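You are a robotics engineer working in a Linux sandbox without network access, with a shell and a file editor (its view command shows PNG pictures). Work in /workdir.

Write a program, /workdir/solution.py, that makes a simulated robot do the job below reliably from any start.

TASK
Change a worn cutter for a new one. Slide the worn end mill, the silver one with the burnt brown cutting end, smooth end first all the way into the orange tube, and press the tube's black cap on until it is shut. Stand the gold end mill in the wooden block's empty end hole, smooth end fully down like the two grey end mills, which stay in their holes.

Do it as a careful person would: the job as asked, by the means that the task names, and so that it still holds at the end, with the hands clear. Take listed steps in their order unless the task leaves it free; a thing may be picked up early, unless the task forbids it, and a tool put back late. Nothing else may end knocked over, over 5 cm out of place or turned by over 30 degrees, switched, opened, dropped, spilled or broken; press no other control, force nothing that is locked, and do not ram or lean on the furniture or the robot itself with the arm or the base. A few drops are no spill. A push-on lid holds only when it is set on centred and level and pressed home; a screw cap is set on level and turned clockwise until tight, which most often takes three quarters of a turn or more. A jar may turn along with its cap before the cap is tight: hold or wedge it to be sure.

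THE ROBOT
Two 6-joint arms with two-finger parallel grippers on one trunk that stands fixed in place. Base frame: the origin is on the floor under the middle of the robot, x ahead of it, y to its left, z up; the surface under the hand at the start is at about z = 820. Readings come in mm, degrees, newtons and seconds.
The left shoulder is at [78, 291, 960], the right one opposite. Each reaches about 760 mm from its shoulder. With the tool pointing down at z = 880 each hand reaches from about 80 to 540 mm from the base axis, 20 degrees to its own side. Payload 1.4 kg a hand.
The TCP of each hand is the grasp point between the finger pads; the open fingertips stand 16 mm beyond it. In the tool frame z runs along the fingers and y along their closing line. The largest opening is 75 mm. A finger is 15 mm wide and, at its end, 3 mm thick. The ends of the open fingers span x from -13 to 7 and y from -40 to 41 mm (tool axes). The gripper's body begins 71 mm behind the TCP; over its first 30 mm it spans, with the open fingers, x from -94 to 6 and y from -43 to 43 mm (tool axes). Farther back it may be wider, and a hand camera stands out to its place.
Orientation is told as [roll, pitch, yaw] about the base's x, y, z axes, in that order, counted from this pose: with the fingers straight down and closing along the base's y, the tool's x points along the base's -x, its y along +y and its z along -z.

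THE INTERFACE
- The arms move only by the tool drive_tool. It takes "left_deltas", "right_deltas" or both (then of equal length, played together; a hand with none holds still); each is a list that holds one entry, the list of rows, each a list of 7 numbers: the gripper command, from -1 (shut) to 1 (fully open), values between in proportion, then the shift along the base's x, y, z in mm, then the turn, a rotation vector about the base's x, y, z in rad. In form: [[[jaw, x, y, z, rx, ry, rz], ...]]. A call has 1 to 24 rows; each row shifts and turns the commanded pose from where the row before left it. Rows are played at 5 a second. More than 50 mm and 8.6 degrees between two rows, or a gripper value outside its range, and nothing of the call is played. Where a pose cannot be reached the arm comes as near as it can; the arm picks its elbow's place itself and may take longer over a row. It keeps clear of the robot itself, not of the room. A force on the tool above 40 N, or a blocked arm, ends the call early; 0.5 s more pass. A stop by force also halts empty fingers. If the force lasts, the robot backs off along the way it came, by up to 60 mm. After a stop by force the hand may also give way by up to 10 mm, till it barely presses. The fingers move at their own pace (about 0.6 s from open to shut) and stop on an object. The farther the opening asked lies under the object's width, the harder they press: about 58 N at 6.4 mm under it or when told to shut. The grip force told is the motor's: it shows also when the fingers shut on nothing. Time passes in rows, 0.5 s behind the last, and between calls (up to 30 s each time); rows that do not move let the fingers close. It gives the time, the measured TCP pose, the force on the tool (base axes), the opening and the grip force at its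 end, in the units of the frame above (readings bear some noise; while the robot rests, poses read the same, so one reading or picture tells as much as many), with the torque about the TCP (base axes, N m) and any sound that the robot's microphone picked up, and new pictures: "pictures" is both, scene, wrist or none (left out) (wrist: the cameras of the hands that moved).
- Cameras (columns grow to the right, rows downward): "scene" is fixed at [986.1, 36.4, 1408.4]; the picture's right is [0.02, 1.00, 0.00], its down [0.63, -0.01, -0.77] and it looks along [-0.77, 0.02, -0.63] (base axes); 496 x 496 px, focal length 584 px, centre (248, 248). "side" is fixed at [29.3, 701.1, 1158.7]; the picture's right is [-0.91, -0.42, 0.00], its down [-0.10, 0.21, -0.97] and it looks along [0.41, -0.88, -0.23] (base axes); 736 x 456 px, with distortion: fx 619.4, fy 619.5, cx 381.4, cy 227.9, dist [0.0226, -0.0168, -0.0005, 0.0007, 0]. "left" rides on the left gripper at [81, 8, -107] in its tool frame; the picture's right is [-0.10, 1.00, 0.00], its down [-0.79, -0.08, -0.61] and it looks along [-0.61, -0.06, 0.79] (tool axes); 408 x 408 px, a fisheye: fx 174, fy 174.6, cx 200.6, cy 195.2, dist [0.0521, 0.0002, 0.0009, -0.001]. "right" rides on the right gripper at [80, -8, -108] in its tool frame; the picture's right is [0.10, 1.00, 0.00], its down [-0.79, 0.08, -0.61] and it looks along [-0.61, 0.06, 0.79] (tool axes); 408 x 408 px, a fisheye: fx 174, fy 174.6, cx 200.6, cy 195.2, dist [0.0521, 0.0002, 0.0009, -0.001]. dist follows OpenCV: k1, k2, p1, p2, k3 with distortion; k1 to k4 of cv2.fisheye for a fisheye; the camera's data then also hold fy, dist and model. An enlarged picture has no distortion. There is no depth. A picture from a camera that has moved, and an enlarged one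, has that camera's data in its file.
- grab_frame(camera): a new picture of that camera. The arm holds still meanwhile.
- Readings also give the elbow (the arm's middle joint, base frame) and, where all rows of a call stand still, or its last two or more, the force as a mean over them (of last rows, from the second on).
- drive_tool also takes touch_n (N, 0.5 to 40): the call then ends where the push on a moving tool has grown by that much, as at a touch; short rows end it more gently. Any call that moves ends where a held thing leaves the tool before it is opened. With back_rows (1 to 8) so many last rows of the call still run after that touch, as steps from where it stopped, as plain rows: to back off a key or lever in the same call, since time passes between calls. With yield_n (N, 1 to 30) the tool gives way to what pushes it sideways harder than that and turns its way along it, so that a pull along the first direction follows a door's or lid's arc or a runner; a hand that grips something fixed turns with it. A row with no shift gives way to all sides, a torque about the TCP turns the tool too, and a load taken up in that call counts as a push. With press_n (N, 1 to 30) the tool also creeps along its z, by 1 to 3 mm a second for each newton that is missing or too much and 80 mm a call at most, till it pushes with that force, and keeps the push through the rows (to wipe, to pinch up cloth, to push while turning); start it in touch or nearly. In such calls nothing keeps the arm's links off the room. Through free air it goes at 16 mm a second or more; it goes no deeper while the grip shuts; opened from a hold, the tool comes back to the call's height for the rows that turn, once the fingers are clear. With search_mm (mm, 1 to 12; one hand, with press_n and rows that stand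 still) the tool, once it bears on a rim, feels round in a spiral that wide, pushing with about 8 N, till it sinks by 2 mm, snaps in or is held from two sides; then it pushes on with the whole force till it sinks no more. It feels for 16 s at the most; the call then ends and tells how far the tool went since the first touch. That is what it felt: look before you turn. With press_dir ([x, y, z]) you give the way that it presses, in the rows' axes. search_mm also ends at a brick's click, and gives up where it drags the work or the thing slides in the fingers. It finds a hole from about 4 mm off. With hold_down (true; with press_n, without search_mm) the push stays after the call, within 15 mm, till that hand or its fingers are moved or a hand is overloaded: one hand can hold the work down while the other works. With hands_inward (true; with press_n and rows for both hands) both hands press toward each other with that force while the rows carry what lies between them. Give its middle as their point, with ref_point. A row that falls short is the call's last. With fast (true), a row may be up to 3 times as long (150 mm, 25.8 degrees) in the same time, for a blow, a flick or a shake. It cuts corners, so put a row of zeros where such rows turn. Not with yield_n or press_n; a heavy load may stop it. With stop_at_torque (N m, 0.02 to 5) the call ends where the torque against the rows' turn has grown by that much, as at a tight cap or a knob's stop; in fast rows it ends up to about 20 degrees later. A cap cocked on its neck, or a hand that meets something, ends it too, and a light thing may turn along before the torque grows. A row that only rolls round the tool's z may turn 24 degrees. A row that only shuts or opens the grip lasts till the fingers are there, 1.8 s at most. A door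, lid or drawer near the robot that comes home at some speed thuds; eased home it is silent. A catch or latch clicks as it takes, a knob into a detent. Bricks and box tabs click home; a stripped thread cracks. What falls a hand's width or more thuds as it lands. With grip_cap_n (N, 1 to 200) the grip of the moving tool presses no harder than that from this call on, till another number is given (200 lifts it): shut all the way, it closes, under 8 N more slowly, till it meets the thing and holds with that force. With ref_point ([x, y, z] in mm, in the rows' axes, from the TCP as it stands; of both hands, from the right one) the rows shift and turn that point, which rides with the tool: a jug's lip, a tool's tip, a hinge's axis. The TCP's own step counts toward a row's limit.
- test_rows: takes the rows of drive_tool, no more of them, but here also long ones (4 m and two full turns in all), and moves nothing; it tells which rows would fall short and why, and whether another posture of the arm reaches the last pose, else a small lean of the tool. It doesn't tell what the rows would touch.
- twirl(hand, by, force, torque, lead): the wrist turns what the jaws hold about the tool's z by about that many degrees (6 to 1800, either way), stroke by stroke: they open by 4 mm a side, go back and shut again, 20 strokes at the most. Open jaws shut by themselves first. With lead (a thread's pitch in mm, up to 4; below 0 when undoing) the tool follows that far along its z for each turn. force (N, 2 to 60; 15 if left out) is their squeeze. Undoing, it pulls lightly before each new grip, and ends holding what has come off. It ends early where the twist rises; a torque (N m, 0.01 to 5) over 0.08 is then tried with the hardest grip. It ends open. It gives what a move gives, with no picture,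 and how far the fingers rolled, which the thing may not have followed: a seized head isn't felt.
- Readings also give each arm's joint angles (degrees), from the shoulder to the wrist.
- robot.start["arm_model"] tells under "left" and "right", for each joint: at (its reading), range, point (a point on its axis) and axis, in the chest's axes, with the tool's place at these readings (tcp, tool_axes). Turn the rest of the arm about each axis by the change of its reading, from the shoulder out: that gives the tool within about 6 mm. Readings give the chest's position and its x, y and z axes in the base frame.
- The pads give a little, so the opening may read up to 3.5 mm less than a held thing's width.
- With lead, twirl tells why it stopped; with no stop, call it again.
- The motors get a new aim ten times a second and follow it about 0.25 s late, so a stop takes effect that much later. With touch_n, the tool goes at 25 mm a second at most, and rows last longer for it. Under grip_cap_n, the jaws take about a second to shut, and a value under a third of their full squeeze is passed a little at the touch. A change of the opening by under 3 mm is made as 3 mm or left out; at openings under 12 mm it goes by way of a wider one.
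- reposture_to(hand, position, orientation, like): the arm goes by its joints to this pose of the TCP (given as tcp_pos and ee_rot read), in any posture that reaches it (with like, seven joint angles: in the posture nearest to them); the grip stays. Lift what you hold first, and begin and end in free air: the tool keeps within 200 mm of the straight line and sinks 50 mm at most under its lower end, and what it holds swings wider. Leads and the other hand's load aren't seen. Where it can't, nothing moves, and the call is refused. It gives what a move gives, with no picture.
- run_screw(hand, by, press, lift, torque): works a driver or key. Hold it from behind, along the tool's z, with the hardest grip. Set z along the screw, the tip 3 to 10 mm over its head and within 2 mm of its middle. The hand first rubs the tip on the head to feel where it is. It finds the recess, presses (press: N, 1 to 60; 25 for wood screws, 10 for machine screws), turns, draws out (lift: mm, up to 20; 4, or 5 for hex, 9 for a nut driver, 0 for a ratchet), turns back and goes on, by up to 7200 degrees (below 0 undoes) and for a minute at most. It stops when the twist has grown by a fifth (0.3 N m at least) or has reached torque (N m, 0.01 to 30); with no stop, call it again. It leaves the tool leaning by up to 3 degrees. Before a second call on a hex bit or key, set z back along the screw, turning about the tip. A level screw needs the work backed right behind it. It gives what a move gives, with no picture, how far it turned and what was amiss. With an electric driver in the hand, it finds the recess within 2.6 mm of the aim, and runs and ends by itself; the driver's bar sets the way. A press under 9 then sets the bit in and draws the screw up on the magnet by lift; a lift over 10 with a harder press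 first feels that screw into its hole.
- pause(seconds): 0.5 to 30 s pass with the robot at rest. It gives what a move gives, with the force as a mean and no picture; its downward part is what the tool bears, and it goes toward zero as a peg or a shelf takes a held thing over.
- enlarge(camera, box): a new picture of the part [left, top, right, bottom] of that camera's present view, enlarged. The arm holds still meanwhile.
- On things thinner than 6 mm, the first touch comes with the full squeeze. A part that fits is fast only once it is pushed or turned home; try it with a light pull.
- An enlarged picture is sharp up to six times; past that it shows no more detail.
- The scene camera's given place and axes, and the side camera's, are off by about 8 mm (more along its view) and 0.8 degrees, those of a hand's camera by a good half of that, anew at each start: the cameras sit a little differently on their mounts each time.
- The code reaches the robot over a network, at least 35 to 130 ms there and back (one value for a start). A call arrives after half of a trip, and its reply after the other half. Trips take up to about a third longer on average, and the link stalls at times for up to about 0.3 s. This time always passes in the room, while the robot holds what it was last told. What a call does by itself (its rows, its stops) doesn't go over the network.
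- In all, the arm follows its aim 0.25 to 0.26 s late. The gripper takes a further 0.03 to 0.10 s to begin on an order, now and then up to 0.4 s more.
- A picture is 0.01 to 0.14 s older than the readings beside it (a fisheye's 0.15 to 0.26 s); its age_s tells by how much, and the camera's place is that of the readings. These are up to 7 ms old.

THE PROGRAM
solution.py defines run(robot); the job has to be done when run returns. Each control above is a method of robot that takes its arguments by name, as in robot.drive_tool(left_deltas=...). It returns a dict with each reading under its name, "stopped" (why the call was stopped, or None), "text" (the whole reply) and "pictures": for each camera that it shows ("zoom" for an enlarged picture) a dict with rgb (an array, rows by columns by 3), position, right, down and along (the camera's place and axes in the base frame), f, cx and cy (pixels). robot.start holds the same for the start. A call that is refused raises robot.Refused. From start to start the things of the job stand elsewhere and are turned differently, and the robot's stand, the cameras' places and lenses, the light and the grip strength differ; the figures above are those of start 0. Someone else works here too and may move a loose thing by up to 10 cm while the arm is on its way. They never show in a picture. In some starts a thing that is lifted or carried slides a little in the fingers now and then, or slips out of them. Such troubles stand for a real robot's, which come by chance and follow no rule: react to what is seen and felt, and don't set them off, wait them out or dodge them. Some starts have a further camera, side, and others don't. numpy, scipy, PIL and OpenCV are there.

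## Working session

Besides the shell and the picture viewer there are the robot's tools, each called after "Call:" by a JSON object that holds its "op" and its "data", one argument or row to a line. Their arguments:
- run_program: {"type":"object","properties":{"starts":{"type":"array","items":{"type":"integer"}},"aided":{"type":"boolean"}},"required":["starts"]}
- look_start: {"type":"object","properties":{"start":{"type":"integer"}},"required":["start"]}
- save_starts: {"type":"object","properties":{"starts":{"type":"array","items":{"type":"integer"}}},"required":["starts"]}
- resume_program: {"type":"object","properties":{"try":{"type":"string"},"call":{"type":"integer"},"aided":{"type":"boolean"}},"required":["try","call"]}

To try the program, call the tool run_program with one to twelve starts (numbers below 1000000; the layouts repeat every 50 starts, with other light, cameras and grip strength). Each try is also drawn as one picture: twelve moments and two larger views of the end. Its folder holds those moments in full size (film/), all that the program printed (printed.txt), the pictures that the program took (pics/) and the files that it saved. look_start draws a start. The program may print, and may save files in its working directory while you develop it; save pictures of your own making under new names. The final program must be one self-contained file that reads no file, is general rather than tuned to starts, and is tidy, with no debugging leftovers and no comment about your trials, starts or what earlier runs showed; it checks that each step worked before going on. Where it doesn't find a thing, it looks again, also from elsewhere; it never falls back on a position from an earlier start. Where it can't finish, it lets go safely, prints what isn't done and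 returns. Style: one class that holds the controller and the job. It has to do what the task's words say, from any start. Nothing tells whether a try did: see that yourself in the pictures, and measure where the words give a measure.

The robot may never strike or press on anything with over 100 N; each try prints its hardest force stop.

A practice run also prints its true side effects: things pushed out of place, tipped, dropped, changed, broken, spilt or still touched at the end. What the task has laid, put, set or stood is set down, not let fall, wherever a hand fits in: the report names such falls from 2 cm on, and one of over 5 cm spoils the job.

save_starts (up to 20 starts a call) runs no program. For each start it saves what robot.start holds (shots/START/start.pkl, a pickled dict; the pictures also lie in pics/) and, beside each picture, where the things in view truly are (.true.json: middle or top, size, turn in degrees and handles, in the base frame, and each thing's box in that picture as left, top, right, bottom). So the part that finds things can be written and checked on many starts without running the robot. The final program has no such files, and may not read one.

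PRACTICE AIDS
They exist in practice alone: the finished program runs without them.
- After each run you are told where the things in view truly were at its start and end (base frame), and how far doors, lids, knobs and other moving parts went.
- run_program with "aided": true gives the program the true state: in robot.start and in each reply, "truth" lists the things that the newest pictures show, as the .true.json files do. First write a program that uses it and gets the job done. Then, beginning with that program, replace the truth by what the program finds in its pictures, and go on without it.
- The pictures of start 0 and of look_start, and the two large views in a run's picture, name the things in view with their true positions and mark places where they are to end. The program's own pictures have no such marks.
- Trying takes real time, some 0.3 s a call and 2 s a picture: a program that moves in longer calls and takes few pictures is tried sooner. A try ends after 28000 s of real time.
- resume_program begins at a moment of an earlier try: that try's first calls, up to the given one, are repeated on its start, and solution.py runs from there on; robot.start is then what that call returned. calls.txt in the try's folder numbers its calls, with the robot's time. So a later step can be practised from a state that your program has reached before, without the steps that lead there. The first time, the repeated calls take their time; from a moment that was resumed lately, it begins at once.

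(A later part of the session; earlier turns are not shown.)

```bash
cd /workdir; sed -n 1,420p src/3_job.py
```

```text
def grip_pose(kind, p, R, grip):
    """The tool's pose for a grip on a thing that rests on the table; the fingers' ends just reach the table."""
    if kind in MILLS:
        place, axes = p + grip.along * R[:, 2], leaning(bearing(R[:, 2]) + grip.heading, grip.tilt)
    else:
        axes = leaning(grip.heading, grip.tilt)
        place = p - 8 * axes[:, 2]
    return np.array([place[0], place[1], TABLE - (TIPS @ axes[2]).min()]), axes


def upright_pose(held_p, held_R, foot, heading):
    """The tool's pose that holds a thing upright with its foot at a place, given its pose in the tool's axes."""
    axis = held_R[:, 2]
    R = leaning(heading, np.degrees(np.arctan2(-axis[0], -axis[2])))
    R = spin(np.cross(R @ axis, UP)) @ R
    return foot - R @ held_p, R


class Setback(Exception):
    """A step has gone wrong and must be begun again."""


class Job:
    def __init__(self, robot):
        self.robot = robot
        self.covariance = np.zeros((0, 0))
        self.arms, self.bodies, self.lenses = {}, {}, {}
        self.snapped = False
        for hand in SIDE:
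            self.arms[hand] = SimpleNamespace(at=self.claim(12), error=np.zeros(12), q=np.zeros(6), sag=np.zeros(6),
                                              opening=75.0, load=None, grip=None)
        self.read(robot.start)
        for hand, arm in self.arms.items():
            arm.aim, arm.opening = arm.q, arm.width
            self.covariance[arm.at, arm.at] = np.diag(np.square([1.5, 2, 2, 3, 3, 4, *PLAY]))
            self.add(f'{hand} fingers', hand, *self.pose(hand), np.zeros(6))
        for camera in ('scene', *SIDE):
            lens = self.lenses[camera] = dict(robot.grab_frame(camera=camera)['pictures'][camera], white=150.0)
            axes = np.column_stack([lens['right'], lens['down'], lens['along']])
            self.add(f'{camera} camera', camera if camera in SIDE else None, np.array(lens['position']),
                     Rotation.from_matrix(axes).as_matrix(), [4.5] * 3 + [0.5] * 3 if camera in SIDE else [10] * 3 + [0.8] * 3)
        for name in SIZES:
            self.add(name, None, *resting(name, BENCH.mean(0), 0), np.zeros(6))

    # ----- What is known: the filter's state -----

    def claim(self, count):
        self.covariance = np.pad(self.covariance, (0, count))
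        return slice(len(self.covariance) - count, len(self.covariance))

    def add(self, name, *placing):
        self.bodies[name] = SimpleNamespace(at=self.claim(6), known=False, certainty=0.0)
        self.put(name, *placing)

    def put(self, name, holder, p, R, spread):
        """Sets a body's pose anew. It then rides on its holder, in whose axes the spread is given."""
        body = self.bodies[name]
        origin, frame = self.pose(holder)
        body.holder, body.p, body.R = holder, frame.T @ (p - origin), frame.T @ R
        self.covariance[body.at, :] = self.covariance[:, body.at] = 0
        self.loosen(name, spread)

    def loosen(self, name, spread):
        at = self.bodies[name].at
        self.covariance[at, at] += np.diag(np.square(spread))

    def unsettle(self, name, shift, yaw):
        """Allows that a thing on the table has slid and turned by about this much."""
        self.loosen(name, [shift, shift, 0, 0, 0, yaw * (name not in ('tube', 'cap'))])

    def placed(self, name):
        """The pose of a hand or body, and its twist for a unit change of each part of the state."""
        if name in self.bodies:
            body = self.bodies[name]
            origin, frame, twist = self.placed(body.holder)
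            p = origin + frame @ body.p
            twist[:, body.at] = np.block([[frame, np.radians(np.cross(p, frame.T).T)], [0 * frame, np.radians(frame)]])
            return p, frame @ body.R, twist
        twist = np.zeros((6, len(self.covariance)))
        if name is None:
            return np.zeros(3), np.eye(3), twist
        p, R, pivots, axes = chain(name, self.posture(name))
        twist[:, self.arms[name].at] = np.tile(np.radians(np.hstack([np.cross(pivots, axes), axes]).T), 2)
        return p, R, twist

    def pose(self, name):
        return self.placed(name)[:2]

    def posture(self, hand):
        """The true joint angles: the readings, a lasting error, and one that changes as the arm moves."""
        arm = self.arms[hand]
        return arm.q + arm.error[:6] + arm.error[6:]

    def middle(self, name):
        p, R = self.pose(name)
        return p + R[:, 2] * (BLOCK[2] if name == 'block' else SIZES[name][1]) / 2

    def heading(self, name):
        return bearing(self.pose(name)[1][:, 2 if name in MILLS else 0])

    def mouth(self, host):
        p, R = self.pose(host)
        return p + R @ MOUTHS[host]

    def loose(self):
        return [name for name in SIZES if self.bodies[name].holder is None]

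    def face(self, name):
        """What a thing is recognised by: the tube by its cap, once that is on."""
        return 'cap' if self.bodies['cap'].holder == name else name

    def correct(self, step):
        for arm in self.arms.values():
            arm.error = arm.error + step[arm.at]
        for body in self.bodies.values():
            body.p, body.R = body.p + step[body.at][:3], spin(np.radians(step[body.at][3:])) @ body.R

    def snapshot(self):
        return copy.deepcopy((self.covariance, {**self.arms, **self.bodies}))

    def restore(self, snapshot):
        self.covariance, saved = copy.deepcopy(snapshot)
        for name, part in {**self.arms, **self.bodies}.items():
            vars(part).update(vars(saved[name]))

    def read(self, reply):
        for hand, arm in self.arms.items():
            R = Rotation.from_euler('xyz', reply[f'{hand}_ee_rot'], degrees=True).as_matrix() @ DOWN_POSE
            q = inverse(hand, np.array(reply[f'{hand}_tcp_pos'], float), R)
            keep, changing = np.exp(-np.abs(q - arm.q).max() / 30), slice(arm.at.start + 6, arm.at.stop)
            arm.q, arm.width = q, reply[f'{hand}_grip_width']
            arm.error[6:] *= keep
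            self.covariance[changing, :] *= keep
            self.covariance[:, changing] *= keep
            self.slacken(hand, 1 - keep ** 2)

    def slacken(self, hand, share):
        """Allows for a share of the play in an arm's joints."""
        at = self.arms[hand].at
        self.covariance[at, at][6:, 6:] += share * np.diag(PLAY ** 2)

    # ----- Looking -----

    def picture(self, camera, point=None, size=0):
        """A picture with the table's colour made white; given a point, an enlarged one of what lies round it."""
        lens = self.lenses[camera]
        if point is None:
            picture = self.robot.grab_frame(camera=camera)['pictures'][camera]
        else:
            eye, axes = self.pose(f'{camera} camera')
            width = lens['rgb'].shape[0]
            half = int(np.clip(size * lens['f'] / np.linalg.norm(point - eye), width / 12, width / 2))
            u, v = np.clip(project(lens, (point - eye) @ axes), half, width - half).astype(int).tolist()
            picture = self.robot.enlarge(camera=camera, box=[u - half, v - half, u + half, v + half])['pictures']['zoom']
        picture = self.sighted(dict(picture, camera=camera))
        grid = np.array(list(itertools.product(np.arange(310, 700, 8.0), np.arange(-250, 250, 8.0), [TABLE])))
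        uv = project(picture, (grid - picture['eye']) @ picture['axes'])
        colours = sample(picture['rgb'].astype(np.float32), uv)[framed(picture, uv)]
        colours = colours[(np.ptp(colours, axis=1) < 0.25 * colours.mean(1)) & (colours.mean(1) > 70)]
        if len(colours) > 100:
            lens['white'] = np.median(colours, 0)
        picture['image'] = np.float32(picture['rgb'] / lens['white'])
        return picture

    def sighted(self, picture):
        """Gives a picture its camera's pose as it is now believed to be."""
        picture['eye'], picture['axes'], picture['twist'] = self.placed(f"{picture['camera']} camera")
        return picture

    def in_sight(self, picture, name, X):
        """Which points of a thing lie in a picture with no hand or other thing before them."""
        rays = picture['eye'] - X
        length = np.linalg.norm(rays, axis=1, keepdims=True)
        steps = np.hstack([np.tile(np.cumsum(np.linspace(1, 9, 60)), (len(X), 1)), length - np.arange(54, 160, 4)])
        way = X[:, None] + (rays / length)[:, None] * np.clip(steps, 1, length - 50)[..., None]
        free = framed(picture, project(picture, -rays @ picture['axes']))
        if name.endswith('fingers'):
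            return free
        for hand, arm in self.arms.items():
            p, R = self.pose(hand)
            free &= hand_gap((way - p) @ R, arm.width).min(1) > 1
        for other in SIZES:
            if other != name and self.bodies[other].known and (other, self.bodies[other].holder) != ('worn', name):
                p, R = self.pose(other)
                free &= thing_gap(other, (way - p) @ R).min(1) > 0.5
        return free

    def edges(self, picture, name):
        """The visible part of a body's outline, and its share of the whole."""
        p, R = self.pose(name)
        holder = self.bodies[name].holder
        edges = outline(name, (picture['eye'] - p) @ R) if name in SIZES else finger_outline(self.arms[holder].width)
        visible = self.in_sight(picture, name, p + edges[:, :3] @ R.T)
        return edges[visible], visible.mean()

    def pixels(self, picture, X):
        """The pixels of points, and their change for a mm along each axis."""
        uv, *near = (project(picture, (X + d - picture['eye']) @ picture['axes']) for d in (0, *0.01 * np.eye(3)))
        return uv, (np.stack(near, -1) - uv[..., None]) / 0.01

    def fit(self, picture, name, strict=False):
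        """Draws a body's outline onto the edges in a picture. The state is kept only if enough of them are found."""
        saved, C = self.snapshot(), self.covariance
        moved = np.zeros(len(C))
        for doubt in (1, 0.4, 0.1, 0.02):
            self.sighted(picture)
            p, R, twist = self.placed(name)
            if doubt > 0.1:
                edges, _ = self.edges(picture, name)
            if len(edges) < 10:
                break
            X = p + edges[:, :3] @ R.T
            uv, slope = self.pixels(picture, X)
            normals = unit(np.einsum('nij,nj->ni', slope, edges[:, 3:6] @ R.T))[:, ::-1] * [1, -1]
            normals *= np.sign(np.einsum('ni,nij,nj->n', normals, slope, edges[:, 6:9] @ R.T))[:, None]
            slope = np.einsum('ni,nij->nj', normals, slope)
            scale = np.linalg.norm(slope, axis=1)
            J = np.hstack([slope, np.cross(X, slope)]) @ (twist - picture['twist'])
            noise = np.hypot(0.3, edges[:, 12] * scale)
            variances, modes = np.linalg.eigh(J @ C @ J.T)
            spreads = np.minimum(np.sqrt(np.abs(variances[-6:])), 3 * np.linalg.norm(scale))
            modes = doubt * modes[:, -6:] * spreads
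            reach = np.clip((3 * np.linalg.norm(modes, axis=1) + 4 * noise).max(), 4, 50)
            offset, clear, miss = agree(*find_edges(picture['image'], uv, normals, edges[:, 9:12], reach),
                                        modes, noise + 0.25)
            trust = ramp(clear, 0.15, 0.4)
            weight = trust / (1 + (miss / (1.5 * noise + 0.3)) ** 2) ** 2 / (2 * noise) ** 2
            # Blur and shadows shift and swell the whole outline a little, which says nothing about the pose.
            blur = np.column_stack([normals, np.ones(len(X))]) * (0.7 if name == 'worn' else 0.35)
            share = np.linalg.solve(np.eye(3) + blur.T * weight @ blur, blur.T * weight)
            pull = C @ J.T * weight @ (np.eye(len(X)) - blur @ share)
            gain = np.linalg.inv(np.eye(len(C)) + pull @ J)
            step = gain @ (pull @ offset - moved)
            self.correct(step)
            moved += step
        else:
            found = trust * (np.abs(offset - blur @ share @ offset) < 0.4 + 2 * noise)
            by_direction = np.linalg.solve(normals.T @ normals + 2 * np.eye(2), normals.T * found @ normals + np.eye(2))
            self.quality = found.mean(), np.linalg.eigvals(by_direction).real.min()
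            least = (0.62 if name == 'cap' else 0.5) + 0.11 * strict
            if found.mean() > least and np.linalg.eigvals(by_direction).real.min() > least - 0.2:
                self.covariance = (gain @ C + C @ gain.T) / 2
                self.sighted(picture)
                return True
        self.restore(saved)
        self.sighted(picture)
        return False

    def locate(self, picture, name, reach):
        """The score, middle and heading of the best match for a thing, within reach of its last place."""
        maps = likeness(picture['image'], name)
        radius, length = SIZES[name]
        upright, step = name in ('tube', 'cap'), min(radius * 0.6, 8)
        grid = np.stack(np.meshgrid(*[np.arange(-reach, reach + 1, step)] * 2, [0]), -1).reshape(-1, 3)
        centres = grid[np.linalg.norm(grid, axis=1) <= reach] + self.middle(name)
        centres = centres[((centres[:, :2] > BENCH[0]) & (centres[:, :2] < BENCH[1])).all(1)]
        for other in self.loose():
            if self.bodies[other].known and self.face(other) != name:
                p, R = self.pose(other)
                centres = centres[thing_gap(other, (centres - p) @ R) > 5]
        spine = centres[:, None] + np.outer((-0.35, 0, 0.35), UP) * length * upright
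        uv = project(picture, (spine - picture['eye']) @ picture['axes'])
        centres = centres[(sample(maps, uv)[..., :2].max(2) * framed(picture, uv)).max(1) > 0.3]
        if name not in ('block', 'tube') and reach > 100:
            centres = centres[self.in_sight(picture, name, centres)]
        if not len(centres):
            return 0.0, None, 0.0
        yaws = np.radians([0] if upright else np.arange(0, 360 if name == 'worn' else 180, 12))
        scores = np.array([resemblance(picture, maps, name, centres, np.full(len(centres), yaw)) for yaw in yaws])
        k, i = np.unravel_index(scores.argmax(), scores.shape)
        nudges = np.array(list(itertools.product(np.linspace(-1, 1, 9), repeat=3)))
        centres = centres[i] + nudges * [1.5 * step, 1.5 * step, 0]
        yaws = yaws[k] + 0.15 * nudges[:, 2] * (not upright)
        scores = resemblance(picture, maps, name, centres, yaws)
        weights = np.exp((scores - scores.max()) / 0.02)
        yaw = np.degrees(weights @ yaws / weights.sum())
        if name in ('gold', 'block') and np.cos(np.radians(yaw - self.heading(name))) < 0:
            yaw += 180
        return scores.max(), weights @ centres / weights.sum(), yaw

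    def sighting(self, picture, name):
        """How the pixel of a thing's middle changes with the state, and its covariance for a mm along each axis."""
        X = self.middle(name)
        slope = self.pixels(picture, X)[1]
        return np.hstack([slope, np.cross(X, slope)]) @ (self.placed(name)[2] - picture['twist']), slope @ slope.T

    def take_in(self, picture, name, centre):
        """Takes in a rough sighting of a thing's middle, unless it is too far from where the thing should be."""
        J, metric = self.sighting(picture, name)
        miss = self.pixels(picture, centre)[0] - self.pixels(picture, self.middle(name))[0]
        spread = J @ self.covariance @ J.T + 2.5 ** 2 * metric + 0.7 ** 2 * np.eye(2)
        if miss @ np.linalg.solve(spread, miss) > 16:
            return False
        # The sighting only gives the outline its start, so the covariance is left for the outline to narrow.
        self.correct(self.covariance @ J.T @ np.linalg.solve(spread, miss))
        self.sighted(picture)
        return True

    def track(self, picture, name):
        """Measures a thing that should still be where it was."""
        face = self.face(name)
        J, metric = self.sighting(self.sighted(picture), face)
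        doubt = np.sqrt(np.trace(np.linalg.solve(metric, J @ self.covariance @ J.T)))
        if doubt < 4 and self.fit(picture, face):
            return True
        saved = self.snapshot()
        score, centre, _ = self.locate(picture, face, min(3 * doubt + 12, 90))
        if score > 0.35 and self.take_in(picture, face, centre) and self.fit(picture, face):
            return True
        self.restore(saved)
        return False

    def adopt(self, picture, name, centre, yaw):
        """Believes that a thing rests at a new place if its outline is found there."""
        saved, face = self.snapshot(), self.face(name)
        for nudge in (0, 5, -5) if name in MILLS else (0,):
            self.put(name, None, *resting(name, centre, yaw + nudge), [0, 0, 0.1, 0, 0, 0])
            self.unsettle(name, 40, 4)
            self.bodies[name].known = True
            if self.edges(self.sighted(picture), face)[1] > 0.55 and self.fit(picture, face):
                return True
            self.restore(saved)
        return False

    def seek(self, picture, name):
        """Looks for a thing near its last place, then all over the bench; an enlarged picture has to bear it out."""
        saved, face = self.snapshot(), self.face(name)
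        parts = sorted({face, name})
        for reach in (130, 500) if self.bodies[name].known else (500,):
            score, centre, yaw = self.locate(self.sighted(picture), face, reach)
            if score > (0.45 if face in ('tube', 'block') else 0.55) and self.adopt(picture, name, centre, yaw):
                self.bodies[name].certainty = 0.0
                self.unsettle(name, 1.5, 2)
                if len(self.inspect(picture['camera'], parts, strict=True)) == len(parts):
                    return True
                self.restore(saved)
        return False

    def survey(self, camera):
        """Looks at all loose things in a camera's view, follows those that have moved, and names those it saw."""
        picture = self.picture(camera)
        known = [name for name in self.loose() if self.bodies[name].known]
        due = [name for name in known if self.edges(picture, self.face(name))[1] > 0.6]
        for name in due:
            self.unsettle(name, 0.3, 0.3)
        start = best = self.snapshot()
        seen = []
        # The first thing sets the camera for the rest. If several then fail, it was the wrong one to begin with.
        for first in range(len(due)):
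            tracked = [name for name in due[first:] + due[:first] if self.track(picture, name)]
            if len(tracked) > len(seen):
                seen, best = tracked, self.snapshot()
            if len(seen) >= max(len(due) - 1, 2):
                break
            self.restore(start)
            if camera in SIDE:
                self.slacken(camera, 8)
        self.restore(best)
        return seen + [name for name in self.loose()
                       if name not in seen and (name in due or name not in known) and self.seek(picture, name)]

    def inspect(self, camera, names, point=None, size=None, strict=False):
        """Measures things in an enlarged picture, and names those that it confirmed."""
        if point is None:
            point, size = self.middle(names[0]), SIZES[names[0]][1] / 2 + 25
        picture = self.picture(camera, point, size)
        seen = [name for name in names if self.fit(picture, name, strict)]
        for name in seen:
            thing = self.bodies[name]
            if name in ('gold', 'block') and 'gold' in self.loose() and self.edges(picture, name)[1] > 0.7:
                thing.certainty -= reversed_in(picture, name, *self.pose(name))
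                if thing.certainty < 0 and self.adopt(picture, name, self.middle(name), self.heading(name) + 180):
                    thing.certainty *= -1
        return seen

    def search(self):
        """Looks for all loose things: with the scene camera, then with the hands' cameras from more and more places."""
        seen = self.survey('scene')
        for heading, out in ((35, 330), (55, 380), (15, 380), (40, 240), (30, 480)):
            for hand, s in SIDE.items():
                if set(seen) >= set(self.loose()):
                    return
                self.travel(hand, root(hand) + out * toward(-s * heading) + 70 * UP, leaning(-s * heading, 35))
                seen += self.survey(hand)
                self.park(hand)
        missing = [name for name in self.loose() if name not in seen]
        if missing:
            raise Setback(f"not found on the bench: {', '.join(missing)}")

    # ----- Moving -----

    def play(self, hand, aims, stride=35, rest=2, **options):
        """Sends an arm's aim through joint angles, and then lets it come to rest."""
        arm = self.arms[hand]
        rows = []
        for aim in np.clip(aims, LOWER - 3, UPPER):
            for count in itertools.count(1):
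                poses = [forward(hand, q) for q in np.linspace(arm.aim, aim, count + 1)]
                steps = np.array([[*(b[0] - a[0]), *twist_between(a[1], b[1])] for a, b in zip(poses, poses[1:])])
                if np.linalg.norm(steps.reshape(-1, 2, 3) / [[stride], [0.13]], axis=2).max() <= 1:
                    break
            rows += steps.tolist()
            arm.aim = aim
        rows = [[float(np.clip(arm.opening / 37.5 - 1, -1, 1)), *row] for row in rows + [[0.0] * 6] * rest]
        for start in range(0, len(rows), 24):
            reply = self.robot.drive_tool(**{f'{hand}_deltas': [rows[start:start + 24]]}, **options)
            self.read(reply)
            self.snapped |= 'snap' in reply['text']
            short = 'out of reach' in reply['text']
            if reply['stopped'] or short:
                arm.aim = arm.q
            if arm.load and arm.width < 2 * SIZES[arm.load][0] - 5:
                self.bodies[arm.load].known = False
                self.let_be(hand, None)
                raise Setback('the fingers have lost what they held')
            if reply['stopped']:
                raise Setback(f"the {hand} arm was stopped: {reply['stopped']}")
            if short:
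```

```bash
cd /workdir; sed -n 420,720p src/3_job.py
```

```text
            if short:
                break
        return reply

    def joints(self, hand, p, R):
        """What the joints read when the tool truly has a pose."""
        return inverse(hand, p, R) - self.posture(hand) + self.arms[hand].q

    def droop(self, hand, q):
        """How far the aim has to lie beyond these joint angles to bear the arm and its load."""
        arm = self.arms[hand]
        if arm.load not in MILLS:
            return arm.sag
        p, R = forward(hand, q)
        held = self.bodies[arm.load]
        return arm.sag + preload(hand, q, p + R @ (held.p + held.R[:, 2] * MILL_LENGTH / 2), MILL_WEIGHT * UP)

    def follow(self, hand, poses, stride=35):
        """Moves the tool through true poses, leading each joint that moves by what its friction holds back."""
        path = np.array([self.arms[hand].q] + [self.joints(hand, *within_reach(hand, *pose)) for pose in poses])
        ways = np.clip(np.diff(path, axis=0) / 0.06, -1, 1)
        self.play(hand, [q + self.droop(hand, q) + way * band(hand, q) for q, way in zip(path[1:], ways)], stride)
        if np.linalg.norm(self.pose(hand)[0] - poses[-1][0]) > 35:
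            raise Setback(f'the {hand} hand did not get where it was sent')

    def glide(self, hand, p, R=None, stride=20):
        """Moves the tool along a straight line."""
        start, axes = self.pose(hand)
        twist = np.zeros(3) if R is None else twist_between(axes, R)
        count = int(max(np.linalg.norm(p - start) / stride, np.linalg.norm(twist) / 0.1)) + 1
        shares = np.arange(1, count + 1) / count
        self.follow(hand, [(start + t * (p - start), spin(t * twist) @ axes) for t in shares], 40)

    def raised(self, hand, p, R):
        """A place for the tool, lifted until the hand and its load pass over everything on the bench."""
        points = [TIPS, CORNERS]
        if self.arms[hand].load:
            held = self.bodies[self.arms[hand].load]
            points.append(held.p + SURFACES[self.arms[hand].load] @ held.R.T)
        return p + UP * max(TRAVEL - p[2] - (np.vstack(points) @ R[2]).min(), 0)

    def rise(self, hand):
        p, R = self.pose(hand)
        top = self.raised(hand, p, R)
        if top[2] > p[2] + 6:
            self.glide(hand, top)

    def travel(self, hand, p, R):
        """Goes straight up, across by the joints, and straight down to a pose."""
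        self.rise(hand)
        self.arms[hand].sag = np.zeros(6)
        top = self.raised(hand, p, R)
        start, end = self.posture(hand), inverse(hand, *within_reach(hand, top, R))
        poses = [forward(hand, q) for q in np.linspace(start, end, int(np.abs(end - start).max() / 4) + 2)[1:]]
        self.follow(hand, [(self.raised(hand, *pose), pose[1]) for pose in poses])
        if top[2] > p[2] + 1:
            self.glide(hand, p, R)

    def park(self, hand):
        heading = 40 * SIDE[hand]
        p = root(hand) + 170 * toward(heading) + 80 * UP
        if np.linalg.norm(self.pose(hand)[0] - p) > 30:
            self.travel(hand, p, leaning(heading, 18))
            self.anchor(hand)

    def anchor(self, hand):
        """Tells the robot an arm's aim outright, so that the rows that follow start exactly from it."""
        q = self.arms[hand].aim
        p, R = forward(hand, q)
        angles = Rotation.from_matrix(R @ DOWN_POSE).as_euler('xyz', degrees=True)
        self.read(self.robot.reposture_to(hand=hand, position=p.tolist(), orientation=angles.tolist(),
                                          like=np.insert(q, 2, 0).tolist()))

    def settle(self, hand, p, R, tolerance=2.0):
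        """Brings the tool to a pose close by, with a dying sway that frees the joints from their friction."""
        arm = self.arms[hand]
        target = self.joints(hand, *within_reach(hand, p, R))
        for _ in range(3):
            aim = target + self.droop(hand, target)
            self.play(hand, [aim + k * band(hand, aim) for k in DITHER])
            now, axes = self.pose(hand)
            if np.linalg.norm(now - p) < tolerance and np.linalg.norm(twist_between(axes, R)) < np.radians(1):
                break
            arm.sag = arm.sag + 0.5 * np.clip(target - arm.q, -2, 2)

    def open_to(self, hand, opening, **options):
        self.arms[hand].opening = opening
        return self.play(hand, [self.arms[hand].aim], **options)

    def let_be(self, hand, holder):
        """Notes that a hand's load now rests on the table or in another thing."""
        name, self.arms[hand].load = self.arms[hand].load, None
        if holder:
            self.put(name, holder, *self.pose(name), [1, 1, 2, 1, 1, 0])
        else:
            self.put(name, None, *resting(name, self.middle(name), self.heading(name)), [5, 5, 0.1, 0, 0, 4 * (name in MILLS)])

    # ----- Planning -----

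    def joint_room(self, hand, p, R):
        """How many degrees a tool pose leaves to the joints' limits; the wrist also has to stay ahead of the trunk."""
        q = self.joints(hand, p, R)
        return min((q - LOWER).min(), (UPPER - q).min(), (p - R @ [44, 0, 166.3])[0] - 200)

    def obstacles(self, *ignored):
        poses = {name: self.pose(name) for name in SIZES if name not in ignored and self.bodies[name].known}
        return np.vstack([np.zeros(3)] + [p + SURFACES[name] @ R.T for name, (p, R) in poses.items()])

    def ease(self, hand, p, R, opening, points, descent=35):
        """How comfortably a hand comes straight down to a pose: the least room of its joints and round it."""
        room = min(self.joint_room(hand, p, R), self.joint_room(hand, p + descent * UP, R) + 2)
        if room > 0:
            room = min(room, self.joint_room(hand, *within_reach(hand, p + max(descent + 10, 130) * UP, R)) + 8)
        if room <= 0:
            return room - 50
        near = points[np.linalg.norm((points - p)[:, :2], axis=1) < 190]
        lifts = np.arange(0, 100, 12)[:, None, None] * UP
        gap = hand_gap((near - p - lifts) @ R, opening).min(initial=50)
        over_table = p[2] + (CORNERS @ R[2]).min() - TABLE
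        return min(room, 12, 0.6 * gap, 0.6 * over_table) + 0.05 * min(room, 25) + 0.05 * min(gap, 40)

    def placing(self, hand, name, held_p, held_R, host):
        """The ease and heading of the best way for a hand to lower a thing, held like this, into its host."""
        mouth = self.mouth(host)
        depth = {'gold': HOLE_DEPTH, 'worn': MILL_LENGTH - 14, 'cap': CAP_SEAT}[name]
        points = self.obstacles(name, *['tube', 'worn'] * (host == 'tube'))
        plans = []
        for off in range(-60, 61, 10):
            heading = bearing(mouth - root(hand)) + off
            p, R = upright_pose(held_p, held_R, mouth - depth * UP, heading)
            plans.append((self.ease(hand, p, R, 2 * SIZES[name][0] + 17, points, depth + 22) - abs(off) / 25, heading))
        return max(plans)

    def grips(self, name, host):
        """The grips with which a thing can go into its host, each with the ease of putting it there."""
        if name == 'cap':
            options = itertools.product(SIDE, [0], [None], (12, 20, 28, 36), [48])
        else:
            options = itertools.product(SIDE, [MILL_LENGTH - (3 if name == 'worn' else 8)], [0], (-20, -25, -30), [28])
        grips = []
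        for hand, along, heading, tilt, opening in options:
            grip = SimpleNamespace(hand=hand, along=along, heading=heading or 0, tilt=tilt, opening=opening)
            p, R = resting(name, np.zeros(3), 0)
            tcp, axes = grip_pose(name, p, R, grip)
            grip.ease = self.placing(hand, name, (p - tcp) @ axes, axes.T @ R, host)[0]
            if name == 'cap':
                grip.ease -= tilt / 10 + np.linalg.norm(self.mouth(host) - root(hand)) / 100 - 6
                grips += [SimpleNamespace(**{**vars(grip), 'heading': h}) for h in range(-150, 151, 15)]
            else:
                grips.append(grip)
        return [grip for grip in grips if grip.ease > max(other.ease for other in grips) - 6]

    def best_grip(self, name, p, R, grips, points):
        """The ease of the best of these grips on a thing at a pose, and that grip."""
        def ease(grip):
            tcp, axes = grip_pose(name, p, R, grip)
            picking = self.ease(grip.hand, tcp, axes, grip.opening, points)
            askew = abs(inverse(grip.hand, tcp, axes)[5]) / 100
            return min(picking, grip.ease) + 0.2 * (picking + grip.ease - 24) - askew
        return max(((ease(grip), grip) for grip in grips), key=lambda pair: pair[0])

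    def turning(self, name, grips):
        """The best way to lay a mill so that one of these grips can take it: its ease, a grip, and the new pose."""
        points, centre = self.obstacles(name), self.middle(name)
        firsts = []
        for hand, along, heading, tilt in itertools.product(SIDE, (12, 27, 42, 57, 72), (0, 180), (-20, 12, 22, 34)):
            grip = SimpleNamespace(hand=hand, along=along, heading=heading, tilt=tilt, opening=26)
            grip.ease = self.ease(hand, *grip_pose(name, *self.pose(name), grip), grip.opening, points) - abs(along - 42) / 15
            firsts.append(grip)
        firsts = sorted(firsts, key=lambda grip: -grip.ease)[:8]
        best = (-np.inf, None, None)
        for shift, yaw in itertools.product(itertools.product((0, 45, -45, 90, -90), repeat=2), range(0, 360, 15)):
            spot = centre + [*shift, 0]
            if not BENCH[0, 0] + 85 < spot[0] < self.middle('block')[0] - 100 or abs(spot[1]) > 200:
                continue
            p, R = resting(name, spot, yaw)
            bound = min(thing_gap(name, (points - p) @ R).min() / 2, 13) - np.hypot(*shift) / 60
            if bound <= best[0]:
                continue
            second = self.best_grip(name, p, R, grips, points)[0] - np.hypot(*shift) / 60
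            for grip in firsts:
                if min(bound, second, grip.ease) > best[0]:
                    laying = self.ease(grip.hand, *grip_pose(name, p, R, grip), grip.opening, points)
                    best = max(best, (min(bound, second, grip.ease, laying), grip, (p, R)), key=lambda plan: plan[0])
        return best

    # ----- Handling -----

    def pick(self, name, grip):
        """Takes a thing up from the table. Gives False if a last look shows that things have changed."""
        hand, arm = grip.hand, self.arms[grip.hand]
        self.park(OTHER[hand])
        arm.opening = grip.opening + 20
        planned, R = grip_pose(name, *self.pose(name), grip)
        planned_ease = self.ease(hand, planned, R, grip.opening, self.obstacles(name))
        self.travel(hand, self.raised(hand, planned, R), R)
        self.survey('scene')
        if name not in self.survey(hand):
            raise Setback(f'the {name} is not where it was')
        for height in (30, 0):
            p, R = grip_pose(name, *self.pose(name), grip)
            if np.linalg.norm(p - planned) > 25 or \
                    self.ease(hand, p, R, grip.opening, self.obstacles(name)) < min(planned_ease - 2, 4):
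                self.rise(hand)
                return False
            if height:
                arm.opening = grip.opening
                self.glide(hand, p + height * UP, R)
                self.settle(hand, p + height * UP, R, 2.5)
                self.unsettle(name, 1.5, 2.5)
                if not self.inspect(hand, [name]):
                    self.rise(hand)
                    self.unsettle(name, 3, 4)
                    self.survey('scene')
                    return False
        self.reach_down(hand, p, R)
        self.unsettle(name, 0.5, 1)
        self.inspect(hand, [name])
        self.open_to(hand, 0, rest=6, grip_cap_n=200 if name in MILLS else 22)
        if abs(arm.width - 2 * SIZES[name][0] + 1.5) > 3:
            self.open_to(hand, grip.opening)
            raise Setback(f'the fingers did not get the {name}')
        arm.load, arm.grip = name, grip
        self.put(name, hand, *self.pose(name), [1.5, 0.3, 1.5, 0.5, 2, 0.5])
        self.centre_in_fingers(name)
        self.glide(hand, self.pose(hand)[0] + 15 * UP, R, 5)
        return True

    def centre_in_fingers(self, name):
        held = self.bodies[name]
        held.p[1], axis = 0, held.R[:, 2]
        held.R = spin(np.cross(axis, unit(axis * [1, 0, 1]))) @ held.R

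    def reach_down(self, hand, p, R):
        """Lowers the fingers' ends lightly onto the table."""
        self.glide(hand, p + 1.5 * UP, R, 5)
        if self.pose(hand)[0][2] > p[2] + 3:
            self.glide(hand, p - 0.5 * UP, R, 5)

    def lay(self, hand, p, R):
        """Lays a hand's load on the table at a pose, and lifts the hand away."""
        arm = self.arms[hand]
        tcp, axes = grip_pose(arm.load, p, R, arm.grip)
        self.travel(hand, self.raised(hand, tcp, axes), axes)
        self.survey('scene')
        self.survey(hand)
        points = self.obstacles(arm.load)
        if thing_gap(arm.load, (points - p) @ R).min() < 6 or self.ease(hand, tcp, axes, arm.grip.opening, points) < 1:
            raise Setback('there is no room to lay it down')
        self.glide(hand, tcp + 20 * UP, axes)
        self.settle(hand, tcp + 20 * UP, axes, 3)
        self.reach_down(hand, tcp, axes)
        self.let_be(hand, None)
        for opening in (arm.width + 5, arm.grip.opening):
            self.open_to(hand, opening)
        self.glide(hand, tcp + 25 * UP, axes, 6)
        self.rise(hand)

    def fetch(self, name, host):
        """Takes a thing up so that it can go into its host; a mill that lies wrong for that is turned round first."""
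        for _ in range(6):
            grips = self.grips(name, host)
            ease, grip = self.best_grip(name, *self.pose(name), grips, self.obstacles(name))
            pose = None
            if name in MILLS and ease < 6:
                turning = self.turning(name, grips)
                if turning[0] > ease + 2:
                    ease, grip, pose = turning
            if ease < 0:
                raise Setback(f'no hand can get at the {name}')
            if self.pick(name, grip):
                if pose is None:
                    return grip.hand
                self.lay(grip.hand, *pose)
                self.survey(grip.hand)
        raise Setback(f'the {name} could not be taken up')

    def watch(self, hand, point):
        """Points an idle hand's camera at a place where the other hand works, if there is room for that."""
        tcp, axes = self.pose(OTHER[hand])
        for off, out in itertools.product((0, 15, 30), (440, 380, 320, 260, 200)):
            p = root(hand) + out * toward(bearing(point - root(hand)) + off * SIDE[hand]) + 60 * UP
            R = leaning(bearing(point - p), 55)
            points = p + np.vstack([TIPS, CORNERS]) @ R.T - tcp
            gap = min(hand_gap((points + drop * UP) @ axes, 75).min() for drop in (0, 50, 100))
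            if gap > 70 and np.linalg.norm((p - point)[:2]) > 150 and self.joint_room(hand, p, R) > 3:
                self.arms[hand].opening = 75
                return self.travel(hand, p, R)

    def seen_together(self, name, host, point, size):
        """Measures a thing and its host with every camera that has them in view. Tells whether both were seen."""
        cameras = [camera for camera in (*SIDE, 'scene') if self.in_view(camera, point)]
        return {host, name} <= {seen for camera in cameras for seen in self.inspect(camera, [host, name], point, size)}

    def in_view(self, camera, point):
        eye, axes = self.pose(f'{camera} camera')
        return framed(self.lenses[camera], project(self.lenses[camera], (point - eye) @ axes))

    def measure(self, name, host):
        """Measures a held thing against its host."""
        self.loosen(name, [0.4, 0.05, 0.4, 0.1, 0.5, 0.1])
```

```bash
cd /workdir; sed -n 720,1000p src/3_job.py
```

```text
        self.loosen(name, [0.4, 0.05, 0.4, 0.1, 0.5, 0.1])
        self.unsettle(host, 0.3, 0.1)
        return self.seen_together(name, host, self.mouth(host) + (5 if host == 'block' else -5) * UP, 52)

    def measure_grip(self, hand, name):
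        """Measures how a thing sits in the fingers, where it may have slid."""
        for spread in ([0.5, 0.05, 0.5, 0.1, 1, 0.1], [5, 0, 5, 0, 8, 0]):
            self.loosen(name, spread)
            if self.inspect(hand, [name], self.middle(name), 55):
                return
        raise Setback(f'the {name} has shifted in the fingers')

    def hover_pose(self, hand, name, host, heading, height):
        """The pose from which the shoulder alone lowers a held thing by a height, upright, onto its host's mouth."""
        held, mouth = self.bodies[name], self.mouth(host)
        q = inverse(hand, *upright_pose(held.p, held.R, mouth, heading))
        q[1] += height / jacobian(hand, q, mouth)[2, 1]
        return forward(hand, q)

    def landing(self, hand, name, host):
        """Where the shoulder alone would set a held thing's foot down, from the mouth, and how the joints move that."""
        foot = self.pose(name)[0]
        J = jacobian(hand, self.posture(hand), foot)
        along_fall = np.column_stack([np.eye(2), -J[:2, 1] / J[2, 1]])
        return along_fall @ (foot - self.mouth(host)), along_fall @ J

    def trim(self, hand, name, host, goal, tolerance):
        """Brings the landing place to a goal with the wrist alone, whose friction lets it make the finest steps."""
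        arm, wrist = self.arms[hand], [3, 4, 5]
        for _ in range(14):
            place, J = self.landing(hand, name, host)
            if np.linalg.norm(goal - place) < tolerance:
                break
            change = np.zeros(6)
            change[wrist] = np.linalg.pinv(J[:, wrist]) @ (goal - place)
            aim = arm.aim + 0.7 * change
            sway = band(hand, aim) * np.isin(np.arange(6), wrist)
            self.play(hand, [aim + k * sway for k in DITHER])

    def dip(self, hand, name, host, depth):
        """Lowers a held thing with the shoulder alone. Tells whether it went that deep rather than bearing on the rim."""
        arm = self.arms[hand]
        start, foot = arm.q, self.pose(name)[0]
        rate, level = -jacobian(hand, self.posture(hand), foot)[2, 1], self.mouth(host)[2]
        aim, slipping = arm.aim.copy(), (start + self.droop(hand, start) + band(hand, start))[1]
        aim[1] = max(aim[1], slipping)
        for _ in range(24):
            sunk = level - self.pose(name)[0][2]
            due = level - foot[2] + rate * (aim[1] - slipping)
            if sunk > depth or due > max(sunk, 0) + 6:
                break
            aim[1] += 2 / rate
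            self.play(hand, [aim], rest=1)
        return level - self.pose(name)[0][2] > 3

    def approach(self, hand, name, host):
        """Brings a held thing over its host, with the other hand looking on. Gives the hand's heading."""
        held = self.bodies[name]
        self.rise(hand)
        self.measure_grip(hand, name)
        for _ in range(3):
            mouth = self.mouth(host)
            ease, heading = self.placing(hand, name, held.p, held.R, host)
            if ease < 0:
                raise Setback(f'the {name} cannot be brought to the {host}')
            self.park(OTHER[hand])
            p, R = upright_pose(held.p, held.R, mouth + 30 * UP, heading)
            self.travel(hand, self.raised(hand, p, R), R)
            self.watch(OTHER[hand], mouth)
            if host not in self.survey('scene') + self.survey(OTHER[hand]) + self.survey(hand):
                break
            self.measure_grip(hand, name)
            shift = np.linalg.norm(self.mouth(host) - mouth)
            if shift < 15 and self.placing(hand, name, held.p, held.R, host)[0] > ease - 3:
                p, R = self.hover_pose(hand, name, host, heading, 22)
                self.glide(hand, p, R)
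                self.settle(hand, p, R, 3)
                if self.measure(name, host):
                    return heading
                self.rise(hand)
        raise Setback(f'the {host} is not where it was')

    def engage(self, hand, name, host):
        """Starts a held thing into its host's mouth; where it meets the rim, it is lifted, measured and tried again."""
        tolerance = 1.0 if name == 'worn' else 0.3
        heading = self.approach(hand, name, host)
        goals = [(0, 0)] * 3 + [(0.8, a) for a in range(0, 360, 60)] + [(1.5, a) for a in range(30, 390, 60)]
        for goal in (off * toward(angle)[:2] for off, angle in goals):
            self.settle(hand, *self.hover_pose(hand, name, host, heading, 10))
            for _ in range(4):
                if not self.measure(name, host):
                    heading = self.approach(hand, name, host)
                    break
                if np.linalg.norm(self.landing(hand, name, host)[0] - goal) > 1.4 * tolerance:
                    self.trim(hand, name, host, goal, tolerance)
                    continue
                if self.dip(hand, name, host, CAP_SEAT - 4.5 if name == 'cap' else 5):
                    return
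                self.glide(hand, *self.hover_pose(hand, name, host, heading, 14), 4)
                break
        raise Setback(f'the {name} does not go into the {host}')

    def release(self, hand, host):
        arm = self.arms[hand]
        width = arm.width
        self.let_be(hand, host)
        for more in (5, 10, 18):
            self.open_to(hand, width + more, grip_cap_n=200)
        p, R = self.pose(hand)
        self.glide(hand, p + 25 * UP, R, 5)
        self.rise(hand)

    def insert(self, name, host, depth):
        """Fetches a mill, lowers it smooth end first into its host and lets it go."""
        hand = self.fetch(name, host)
        self.engage(hand, name, host)
        held = self.bodies[name]
        heading = bearing(self.pose(hand)[1][:, 1]) - 90
        for _ in range(3):
            tips = self.pose(hand)[0][2] + (TIPS @ self.pose(hand)[1][2]).min()
            room = tips - self.mouth(host)[2] - 2.5
            foot = max(self.mouth(host)[2] - depth, self.pose(name)[0][2] - room)
            if self.pose(name)[0][2] < foot + 1.5:
                break
            self.glide(hand, *upright_pose(held.p, held.R, np.append(self.mouth(host)[:2], foot), heading), 4)
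        if self.mouth(host)[2] - self.pose(name)[0][2] < 0.6 * depth:
            raise Setback(f'the {name} sticks in the {host}')
        self.release(hand, host)
        held.p, held.R = MOUTHS[host] - depth * UP, np.eye(3)

    def press(self, hand, tip):
        """Pushes straight down with a point of the tool, harder and harder until the cap snaps shut."""
        arm, (p, R) = self.arms[hand], self.pose(hand)
        start, across = p + R @ tip, np.zeros(3)
        for force in (1, 2, 3, *range(4, 28, 2)):
            p, axes = self.pose(hand)
            now = p + axes @ tip
            drift = (now - start) * [1, 1, 0]
            if self.snapped or np.linalg.norm(drift) > 12:
                break
            across -= 0.06 * drift
            q = self.joints(hand, now - drift - R @ tip, R)
            self.play(hand, [q + arm.sag + preload(hand, self.posture(hand), now, across - force * UP)], rest=1)
        q = self.joints(hand, np.append(start[:2], now[2]) - R @ tip, R)
        self.play(hand, np.linspace(arm.aim, q + arm.sag, 7)[1:])

    def press_with_fingertips(self):
        """Presses the cap home from above with shut fingers."""
        top = self.pose('cap')[0] + CAP_HEIGHT * UP
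        plans = []
        for hand, tilt in itertools.product(SIDE, range(8, 50, 2)):
            R = leaning(bearing(top - root(hand)), tilt)
            p = top - R @ TIPS[0]
            lever = abs(np.degrees(jacobian(hand, inverse(hand, p, R), top)[2, 3]))
            plans.append((min(self.joint_room(hand, p + 25 * UP, R), 10) * 20 - lever, hand, tilt))
        _, hand, tilt = max(plans)
        arm, R = self.arms[hand], leaning(bearing(top - root(hand)), tilt)
        self.park(OTHER[hand])
        arm.opening = 50
        self.travel(hand, top + 35 * UP - R @ TIPS[0], R)
        self.watch(OTHER[hand], top)
        arm.opening = 0
        for height in (22, 14):
            self.depth_in('cap', 'tube')
            self.settle(hand, self.pose('cap')[0] + (CAP_HEIGHT + height) * UP - R @ TIPS[0], R)
        self.depth_in('cap', 'tube')
        top = self.pose('cap')[0] + CAP_HEIGHT * UP
        self.glide(hand, top + UP - R @ TIPS[0], R, 2)
        self.press(hand, TIPS[0])
        self.glide(hand, top + 25 * UP - R @ TIPS[0], R, 5)

    def depth_in(self, name, host):
        """Measures how deep a thing sits in its host."""
        self.unsettle(host, 2, 0.5)
        self.loosen(name, [0.3, 0.3, 1, 0.7, 0.7, 0])
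        if not self.seen_together(name, host, self.mouth(host) + (15 if host == 'block' else -35) * UP, 72):
            raise Setback(f'the {name} is not seen in the {host}')
        return MOUTHS[host][2] - self.bodies[name].p[2]

    # ----- The job -----

    def prepare(self):
        """Clears the view, finds the things, and has each camera measure its fingers and its arm's errors."""
        for hand in SIDE:
            p, R = self.pose(hand)
            self.arms[hand].opening = 75
            self.glide(hand, root(hand) + 170 * toward(bearing(p - root(hand))) + 80 * UP, stride=30)
            self.park(hand)
        self.survey('scene')
        for hand, s in SIDE.items():
            p, R = root(hand) + 330 * toward(-35 * s) + 70 * UP, leaning(-35 * s, 12)
            self.travel(hand, p, R)
            self.settle(hand, p, R, 4)
            if not self.inspect(hand, [f'{hand} fingers'], self.pose(hand)[0], 55):
                raise Setback(f'the {hand} camera does not see its fingers')
            self.survey('scene')
            self.travel(hand, p, leaning(-35 * s, 40))
            self.survey(hand)
            self.travel(hand, root(hand) + 430 * toward(-35 * s) + 40 * UP, leaning(-35 * s + 25, 25))
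            self.survey(hand)
            self.park(hand)
        if not all(self.bodies[name].known for name in SIZES):
            self.search()

    def stow_worn_mill(self):
        if self.bodies['worn'].holder != 'tube':
            self.insert('worn', 'tube', TUBE_HEIGHT - TUBE_FLOOR)

    def shut_tube(self):
        cap = self.bodies['cap']
        if cap.holder != 'tube':
            hand = self.fetch('cap', 'tube')
            self.snapped = False
            self.engage(hand, 'cap', 'tube')
            self.press(hand, cap.p + CAP_HEIGHT * cap.R[:, 2])
            self.release(hand, 'tube')
            cap.p, cap.R = (TUBE_HEIGHT - CAP_SEAT + 1) * UP, np.eye(3)
        elif not self.snapped:
            self.press_with_fingertips()
        if self.depth_in('cap', 'tube') < CAP_SEAT - 4 or not self.snapped:
            raise Setback('the cap did not snap shut')

    def stand_gold_mill(self):
        if self.bodies['gold'].holder != 'block':
            self.insert('gold', 'block', HOLE_DEPTH)
        if self.depth_in('gold', 'block') < HOLE_DEPTH - 2.5:
            raise Setback('the gold mill is not fully down')

    def recover(self):
        """Lays down what a hand holds, parks both hands and looks for everything again."""
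        for hand in SIDE:
            self.rise(hand)
        for hand, arm in self.arms.items():
            if not arm.load:
                self.park(hand)
        for hand, arm in self.arms.items():
            if arm.load:
                self.lay(hand, *self.bare_spot(hand))
                self.park(hand)
        self.search()

    def bare_spot(self, hand):
        """The easiest pose in which a hand can lay its load on the table."""
        arm, spots = self.arms[hand], []
        points = self.obstacles(arm.load)
        for x, y, yaw in itertools.product(range(360, 540, 40), range(-160, 161, 40), range(0, 360, 30)):
            p, R = resting(arm.load, (x, y), yaw)
            ease = self.ease(hand, *grip_pose(arm.load, p, R, arm.grip), arm.grip.opening, points)
            spots.append((min(ease, thing_gap(arm.load, (points - p) @ R).min() / 3), (p, R)))
        return max(spots, key=lambda spot: spot[0])[1]

    def run(self):
        steps = [(self.prepare, 'the things were not found'),
                 (self.stow_worn_mill, 'the worn end mill is not in the tube'),
                 (self.shut_tube, 'the tube is not shut'),
                 (self.stand_gold_mill, 'the gold end mill does not stand in the block')]
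        for step, undone in steps:
            for attempt in range(4):
                try:
                    if attempt:
                        self.recover()
                    step()
                    break
                except Setback as setback:
                    print(f'Setback: {setback}.')
            else:
                print(f'Not done: {undone}.')
                break
        for hand in SIDE:
            self.park(hand)


def run(robot):
    Job(robot).run()
```

```bash
cd /workdir; ls runs; ls runs/023* | head -20; cat off.py v.py w.py; ls shots | head -40 | tr '\n' ' '
```

```text
003_start0
004_start0
005_start0
005_start1
007_start0
008_start3
009_start3
010_start3
011_start3
012_start3
013_start3
014_start3
015_start0
015_start1
018_start28
019_start0
019_start13
019_start25
019_start4
020_start3
021_start0
021_start3
022_start0
022_start9
023_start0
023_start22
023_start9
runs/023_start0:
calls.txt
film
film.png
log.pkl
pics
printed.txt
solution.py
trace.txt

runs/023_start22:
calls.txt
film
film.png
log.pkl
pics
printed.txt
solution.py
trace.txt

import pickle,json,time,glob,sys,re
from job import *
np.set_printoptions(precision=1,suppress=True,linewidth=220)
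TRUE={'tube':'end mill tube','cap':'tube cap','block':'end mill block','worn':'worn 12 mm end mill','gold':'12 mm end mill'}
def tile(ims,cols,size,out='a.png'):
    ims=[cv2.resize(i,(size,size),interpolation=cv2.INTER_AREA if i.shape[0]>size else cv2.INTER_CUBIC) for i in ims]
    while len(ims)%cols: ims.append(np.zeros_like(ims[0]))
    cv2.imwrite(out,np.vstack([np.hstack(ims[i:i+cols]) for i in range(0,len(ims),cols)])[...,::-1])
class Fake:
    def __init__(s,i):
        s.start=pickle.load(open(f'shots/{i}/start.pkl','rb')); s.true={}
        for f in glob.glob(f'shots/{i}/pics/*.true.json'):
            J=json.load(open(f)); J=J if isinstance(J,list) else J['things']
            for t in J:
                if t['name']=='fourth block hole': s.true['block']=np.array(t['top'])+[0,57,10]
                for k,n in TRUE.items():
                    if t['name']==n and (k!='gold' or t['tilt']>80): s.true[k]=np.array(t['centre'])
    def grab_frame(s,camera): return dict(pictures={camera:s.start['pictures'][camera]})
    def enlarge(s,camera,box):
        p=dict(s.start['pictures'][camera]); k=496/(box[2]-box[0]); p['rgb']=cv2.resize(p['rgb'][box[1]:box[3],box[0]:box[2]],(496,496),interpolation=cv2.INTER_CUBIC)
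        p['f']*=k; p['cx']=(p['cx']-box[0]+.5)*k-.5; p['cy']=(p['cy']-box[1]+.5)*k-.5; return dict(pictures={'zoom':p})
STARTS=list(range(30))+list(range(50,70))
def true_job(i):
    r=Fake(i); j=Job(r)
    for k,c in r.true.items(): j.put(k,None,*resting(k,c,{'block':90,'gold':180,'worn':180}.get(k,0)),np.zeros(6)); j.bodies[k].known=True
    return j
def drawn(j,pic,names,k=2):
    im=cv2.resize(pic['rgb'],None,fx=k,fy=k,interpolation=cv2.INTER_CUBIC); j.sighted(pic)
    for n in names:
        e,_=j.edges(pic,n); p,R=j.pose(n)
        for a in project(pic,(p+e[:,:3]@R.T-pic['eye'])@pic['axes']): cv2.circle(im,tuple(((a+.5)*k*4-2).astype(int)),5,(0,255,0),-1,cv2.LINE_AA,2)
    return im
class Replay:
    "a logged run"
    def __init__(s,run):
        s.D=pickle.load(open(glob.glob(f'runs/{run}*/log.pkl')[0],'rb')); s.start=s.D['start']; s.log=s.D['log']
        s.job=Job(s)
    def grab_frame(s,camera): return next(r for k,kw,r in s.log if k=='grab_frame' and kw['camera']==camera)
    def at(s,n,name=None,after=False,last=False):
        F=[f for f in s.D['fits'] if f[0]==n and name in(None,f[1])] or [max((f for f in s.D['fits'] if f[0]<n),key=lambda f:f[0])]
        f=F[-1 if last else 0]; s.job.restore(copy.deepcopy(f[4 if after else 3])); k,kw,r=s.log[n-1]
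        s.job.read(next(r for k,_,r in s.log[n-1::-1]+[(0,0,s.start)] if 'left_tcp_pos' in r))
        pic=dict(list(r['pictures'].values())[0],camera=kw['camera']); pic['image']=np.float32(pic['rgb']/f[5]); s.truth=r.get('truth')
        return s.job.sighted(pic)
# v.py run cols size n[:name[:crop]] ...   (draws the state after the fits)
from off import *
R=Replay(sys.argv[1]); ims=[]
for a in sys.argv[4:]:
    n,*rest=a.split(':'); n=int(n); name=rest[0] if rest and rest[0] else None
    pic=R.at(n,name,after=len(rest)<3,last=len(rest)<3); j=R.job
    names=[name] if name else [k for k in SIZES if j.bodies[k].known]
    im=drawn(j,pic,names,3)
    if len(rest)>1 and rest[1]:
        u,v=(project(pic,(j.middle(name)-pic['eye'])@pic['axes'])*3).astype(int); h=int(rest[1])*3; im=cv2.copyMakeBorder(im,h,h,h,h,0)[max(v,0):max(v,0)+2*h,max(u,0):max(u,0)+2*h]
    im=cv2.resize(im,(int(sys.argv[3]),)*2,interpolation=cv2.INTER_AREA); cv2.putText(im,a,(5,20),0,.7,(255,255,0),2); ims.append(im)
tile(ims,int(sys.argv[2]),int(sys.argv[3]))
# w.py cols size run:n:name[:crop] ...  refits with the present code and draws
from off import *
ims=[]; Rs={}
for a in sys.argv[3:]:
    run,n,name,*rest=a.split(':'); R=Rs.setdefault(run,None) or Replay(run); Rs[run]=R; j=R.job
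    pic=R.at(int(n),name); ok=j.fit(pic,name); im=cv2.resize(pic['rgb'],None,fx=3,fy=3,interpolation=cv2.INTER_CUBIC)
    e,_=j.edges(pic,name); p,M=j.pose(name)
    if rest:
        u,v=(project(pic,(j.middle(name)-pic['eye'])@pic['axes'])*3).astype(int); h=int(rest[0])*3
    else: u=v=h=im.shape[0]//2
    k=int(sys.argv[2])/(2*h); im=cv2.warpAffine(im,np.array([[k,0,-(u-h)*k],[0,k,-(v-h)*k]]),(int(sys.argv[2]),)*2,flags=cv2.INTER_AREA)
    for x in project(pic,(p+e[:,:3]@M.T-pic['eye'])@pic['axes']): cv2.circle(im,tuple((((x+.5)*3-.5-[u-h,v-h])*k*4).astype(int)),5,(0,255,0),-1,cv2.LINE_AA,2)
    cv2.putText(im,f'{n}:{name} {ok} {j.quality[0]:.2f}',(5,20),0,.6,(255,255,0),2); ims.append(im)
tile(ims,int(sys.argv[1]),int(sys.argv[2]))
0 1 10 11 12 13 14 15 16 17 18 19 2 20 21 22 23 24 25 26 27 28 29 3 4 5 50 51 52 53 54 55 56 57 58 59 6 60 61 62 
```

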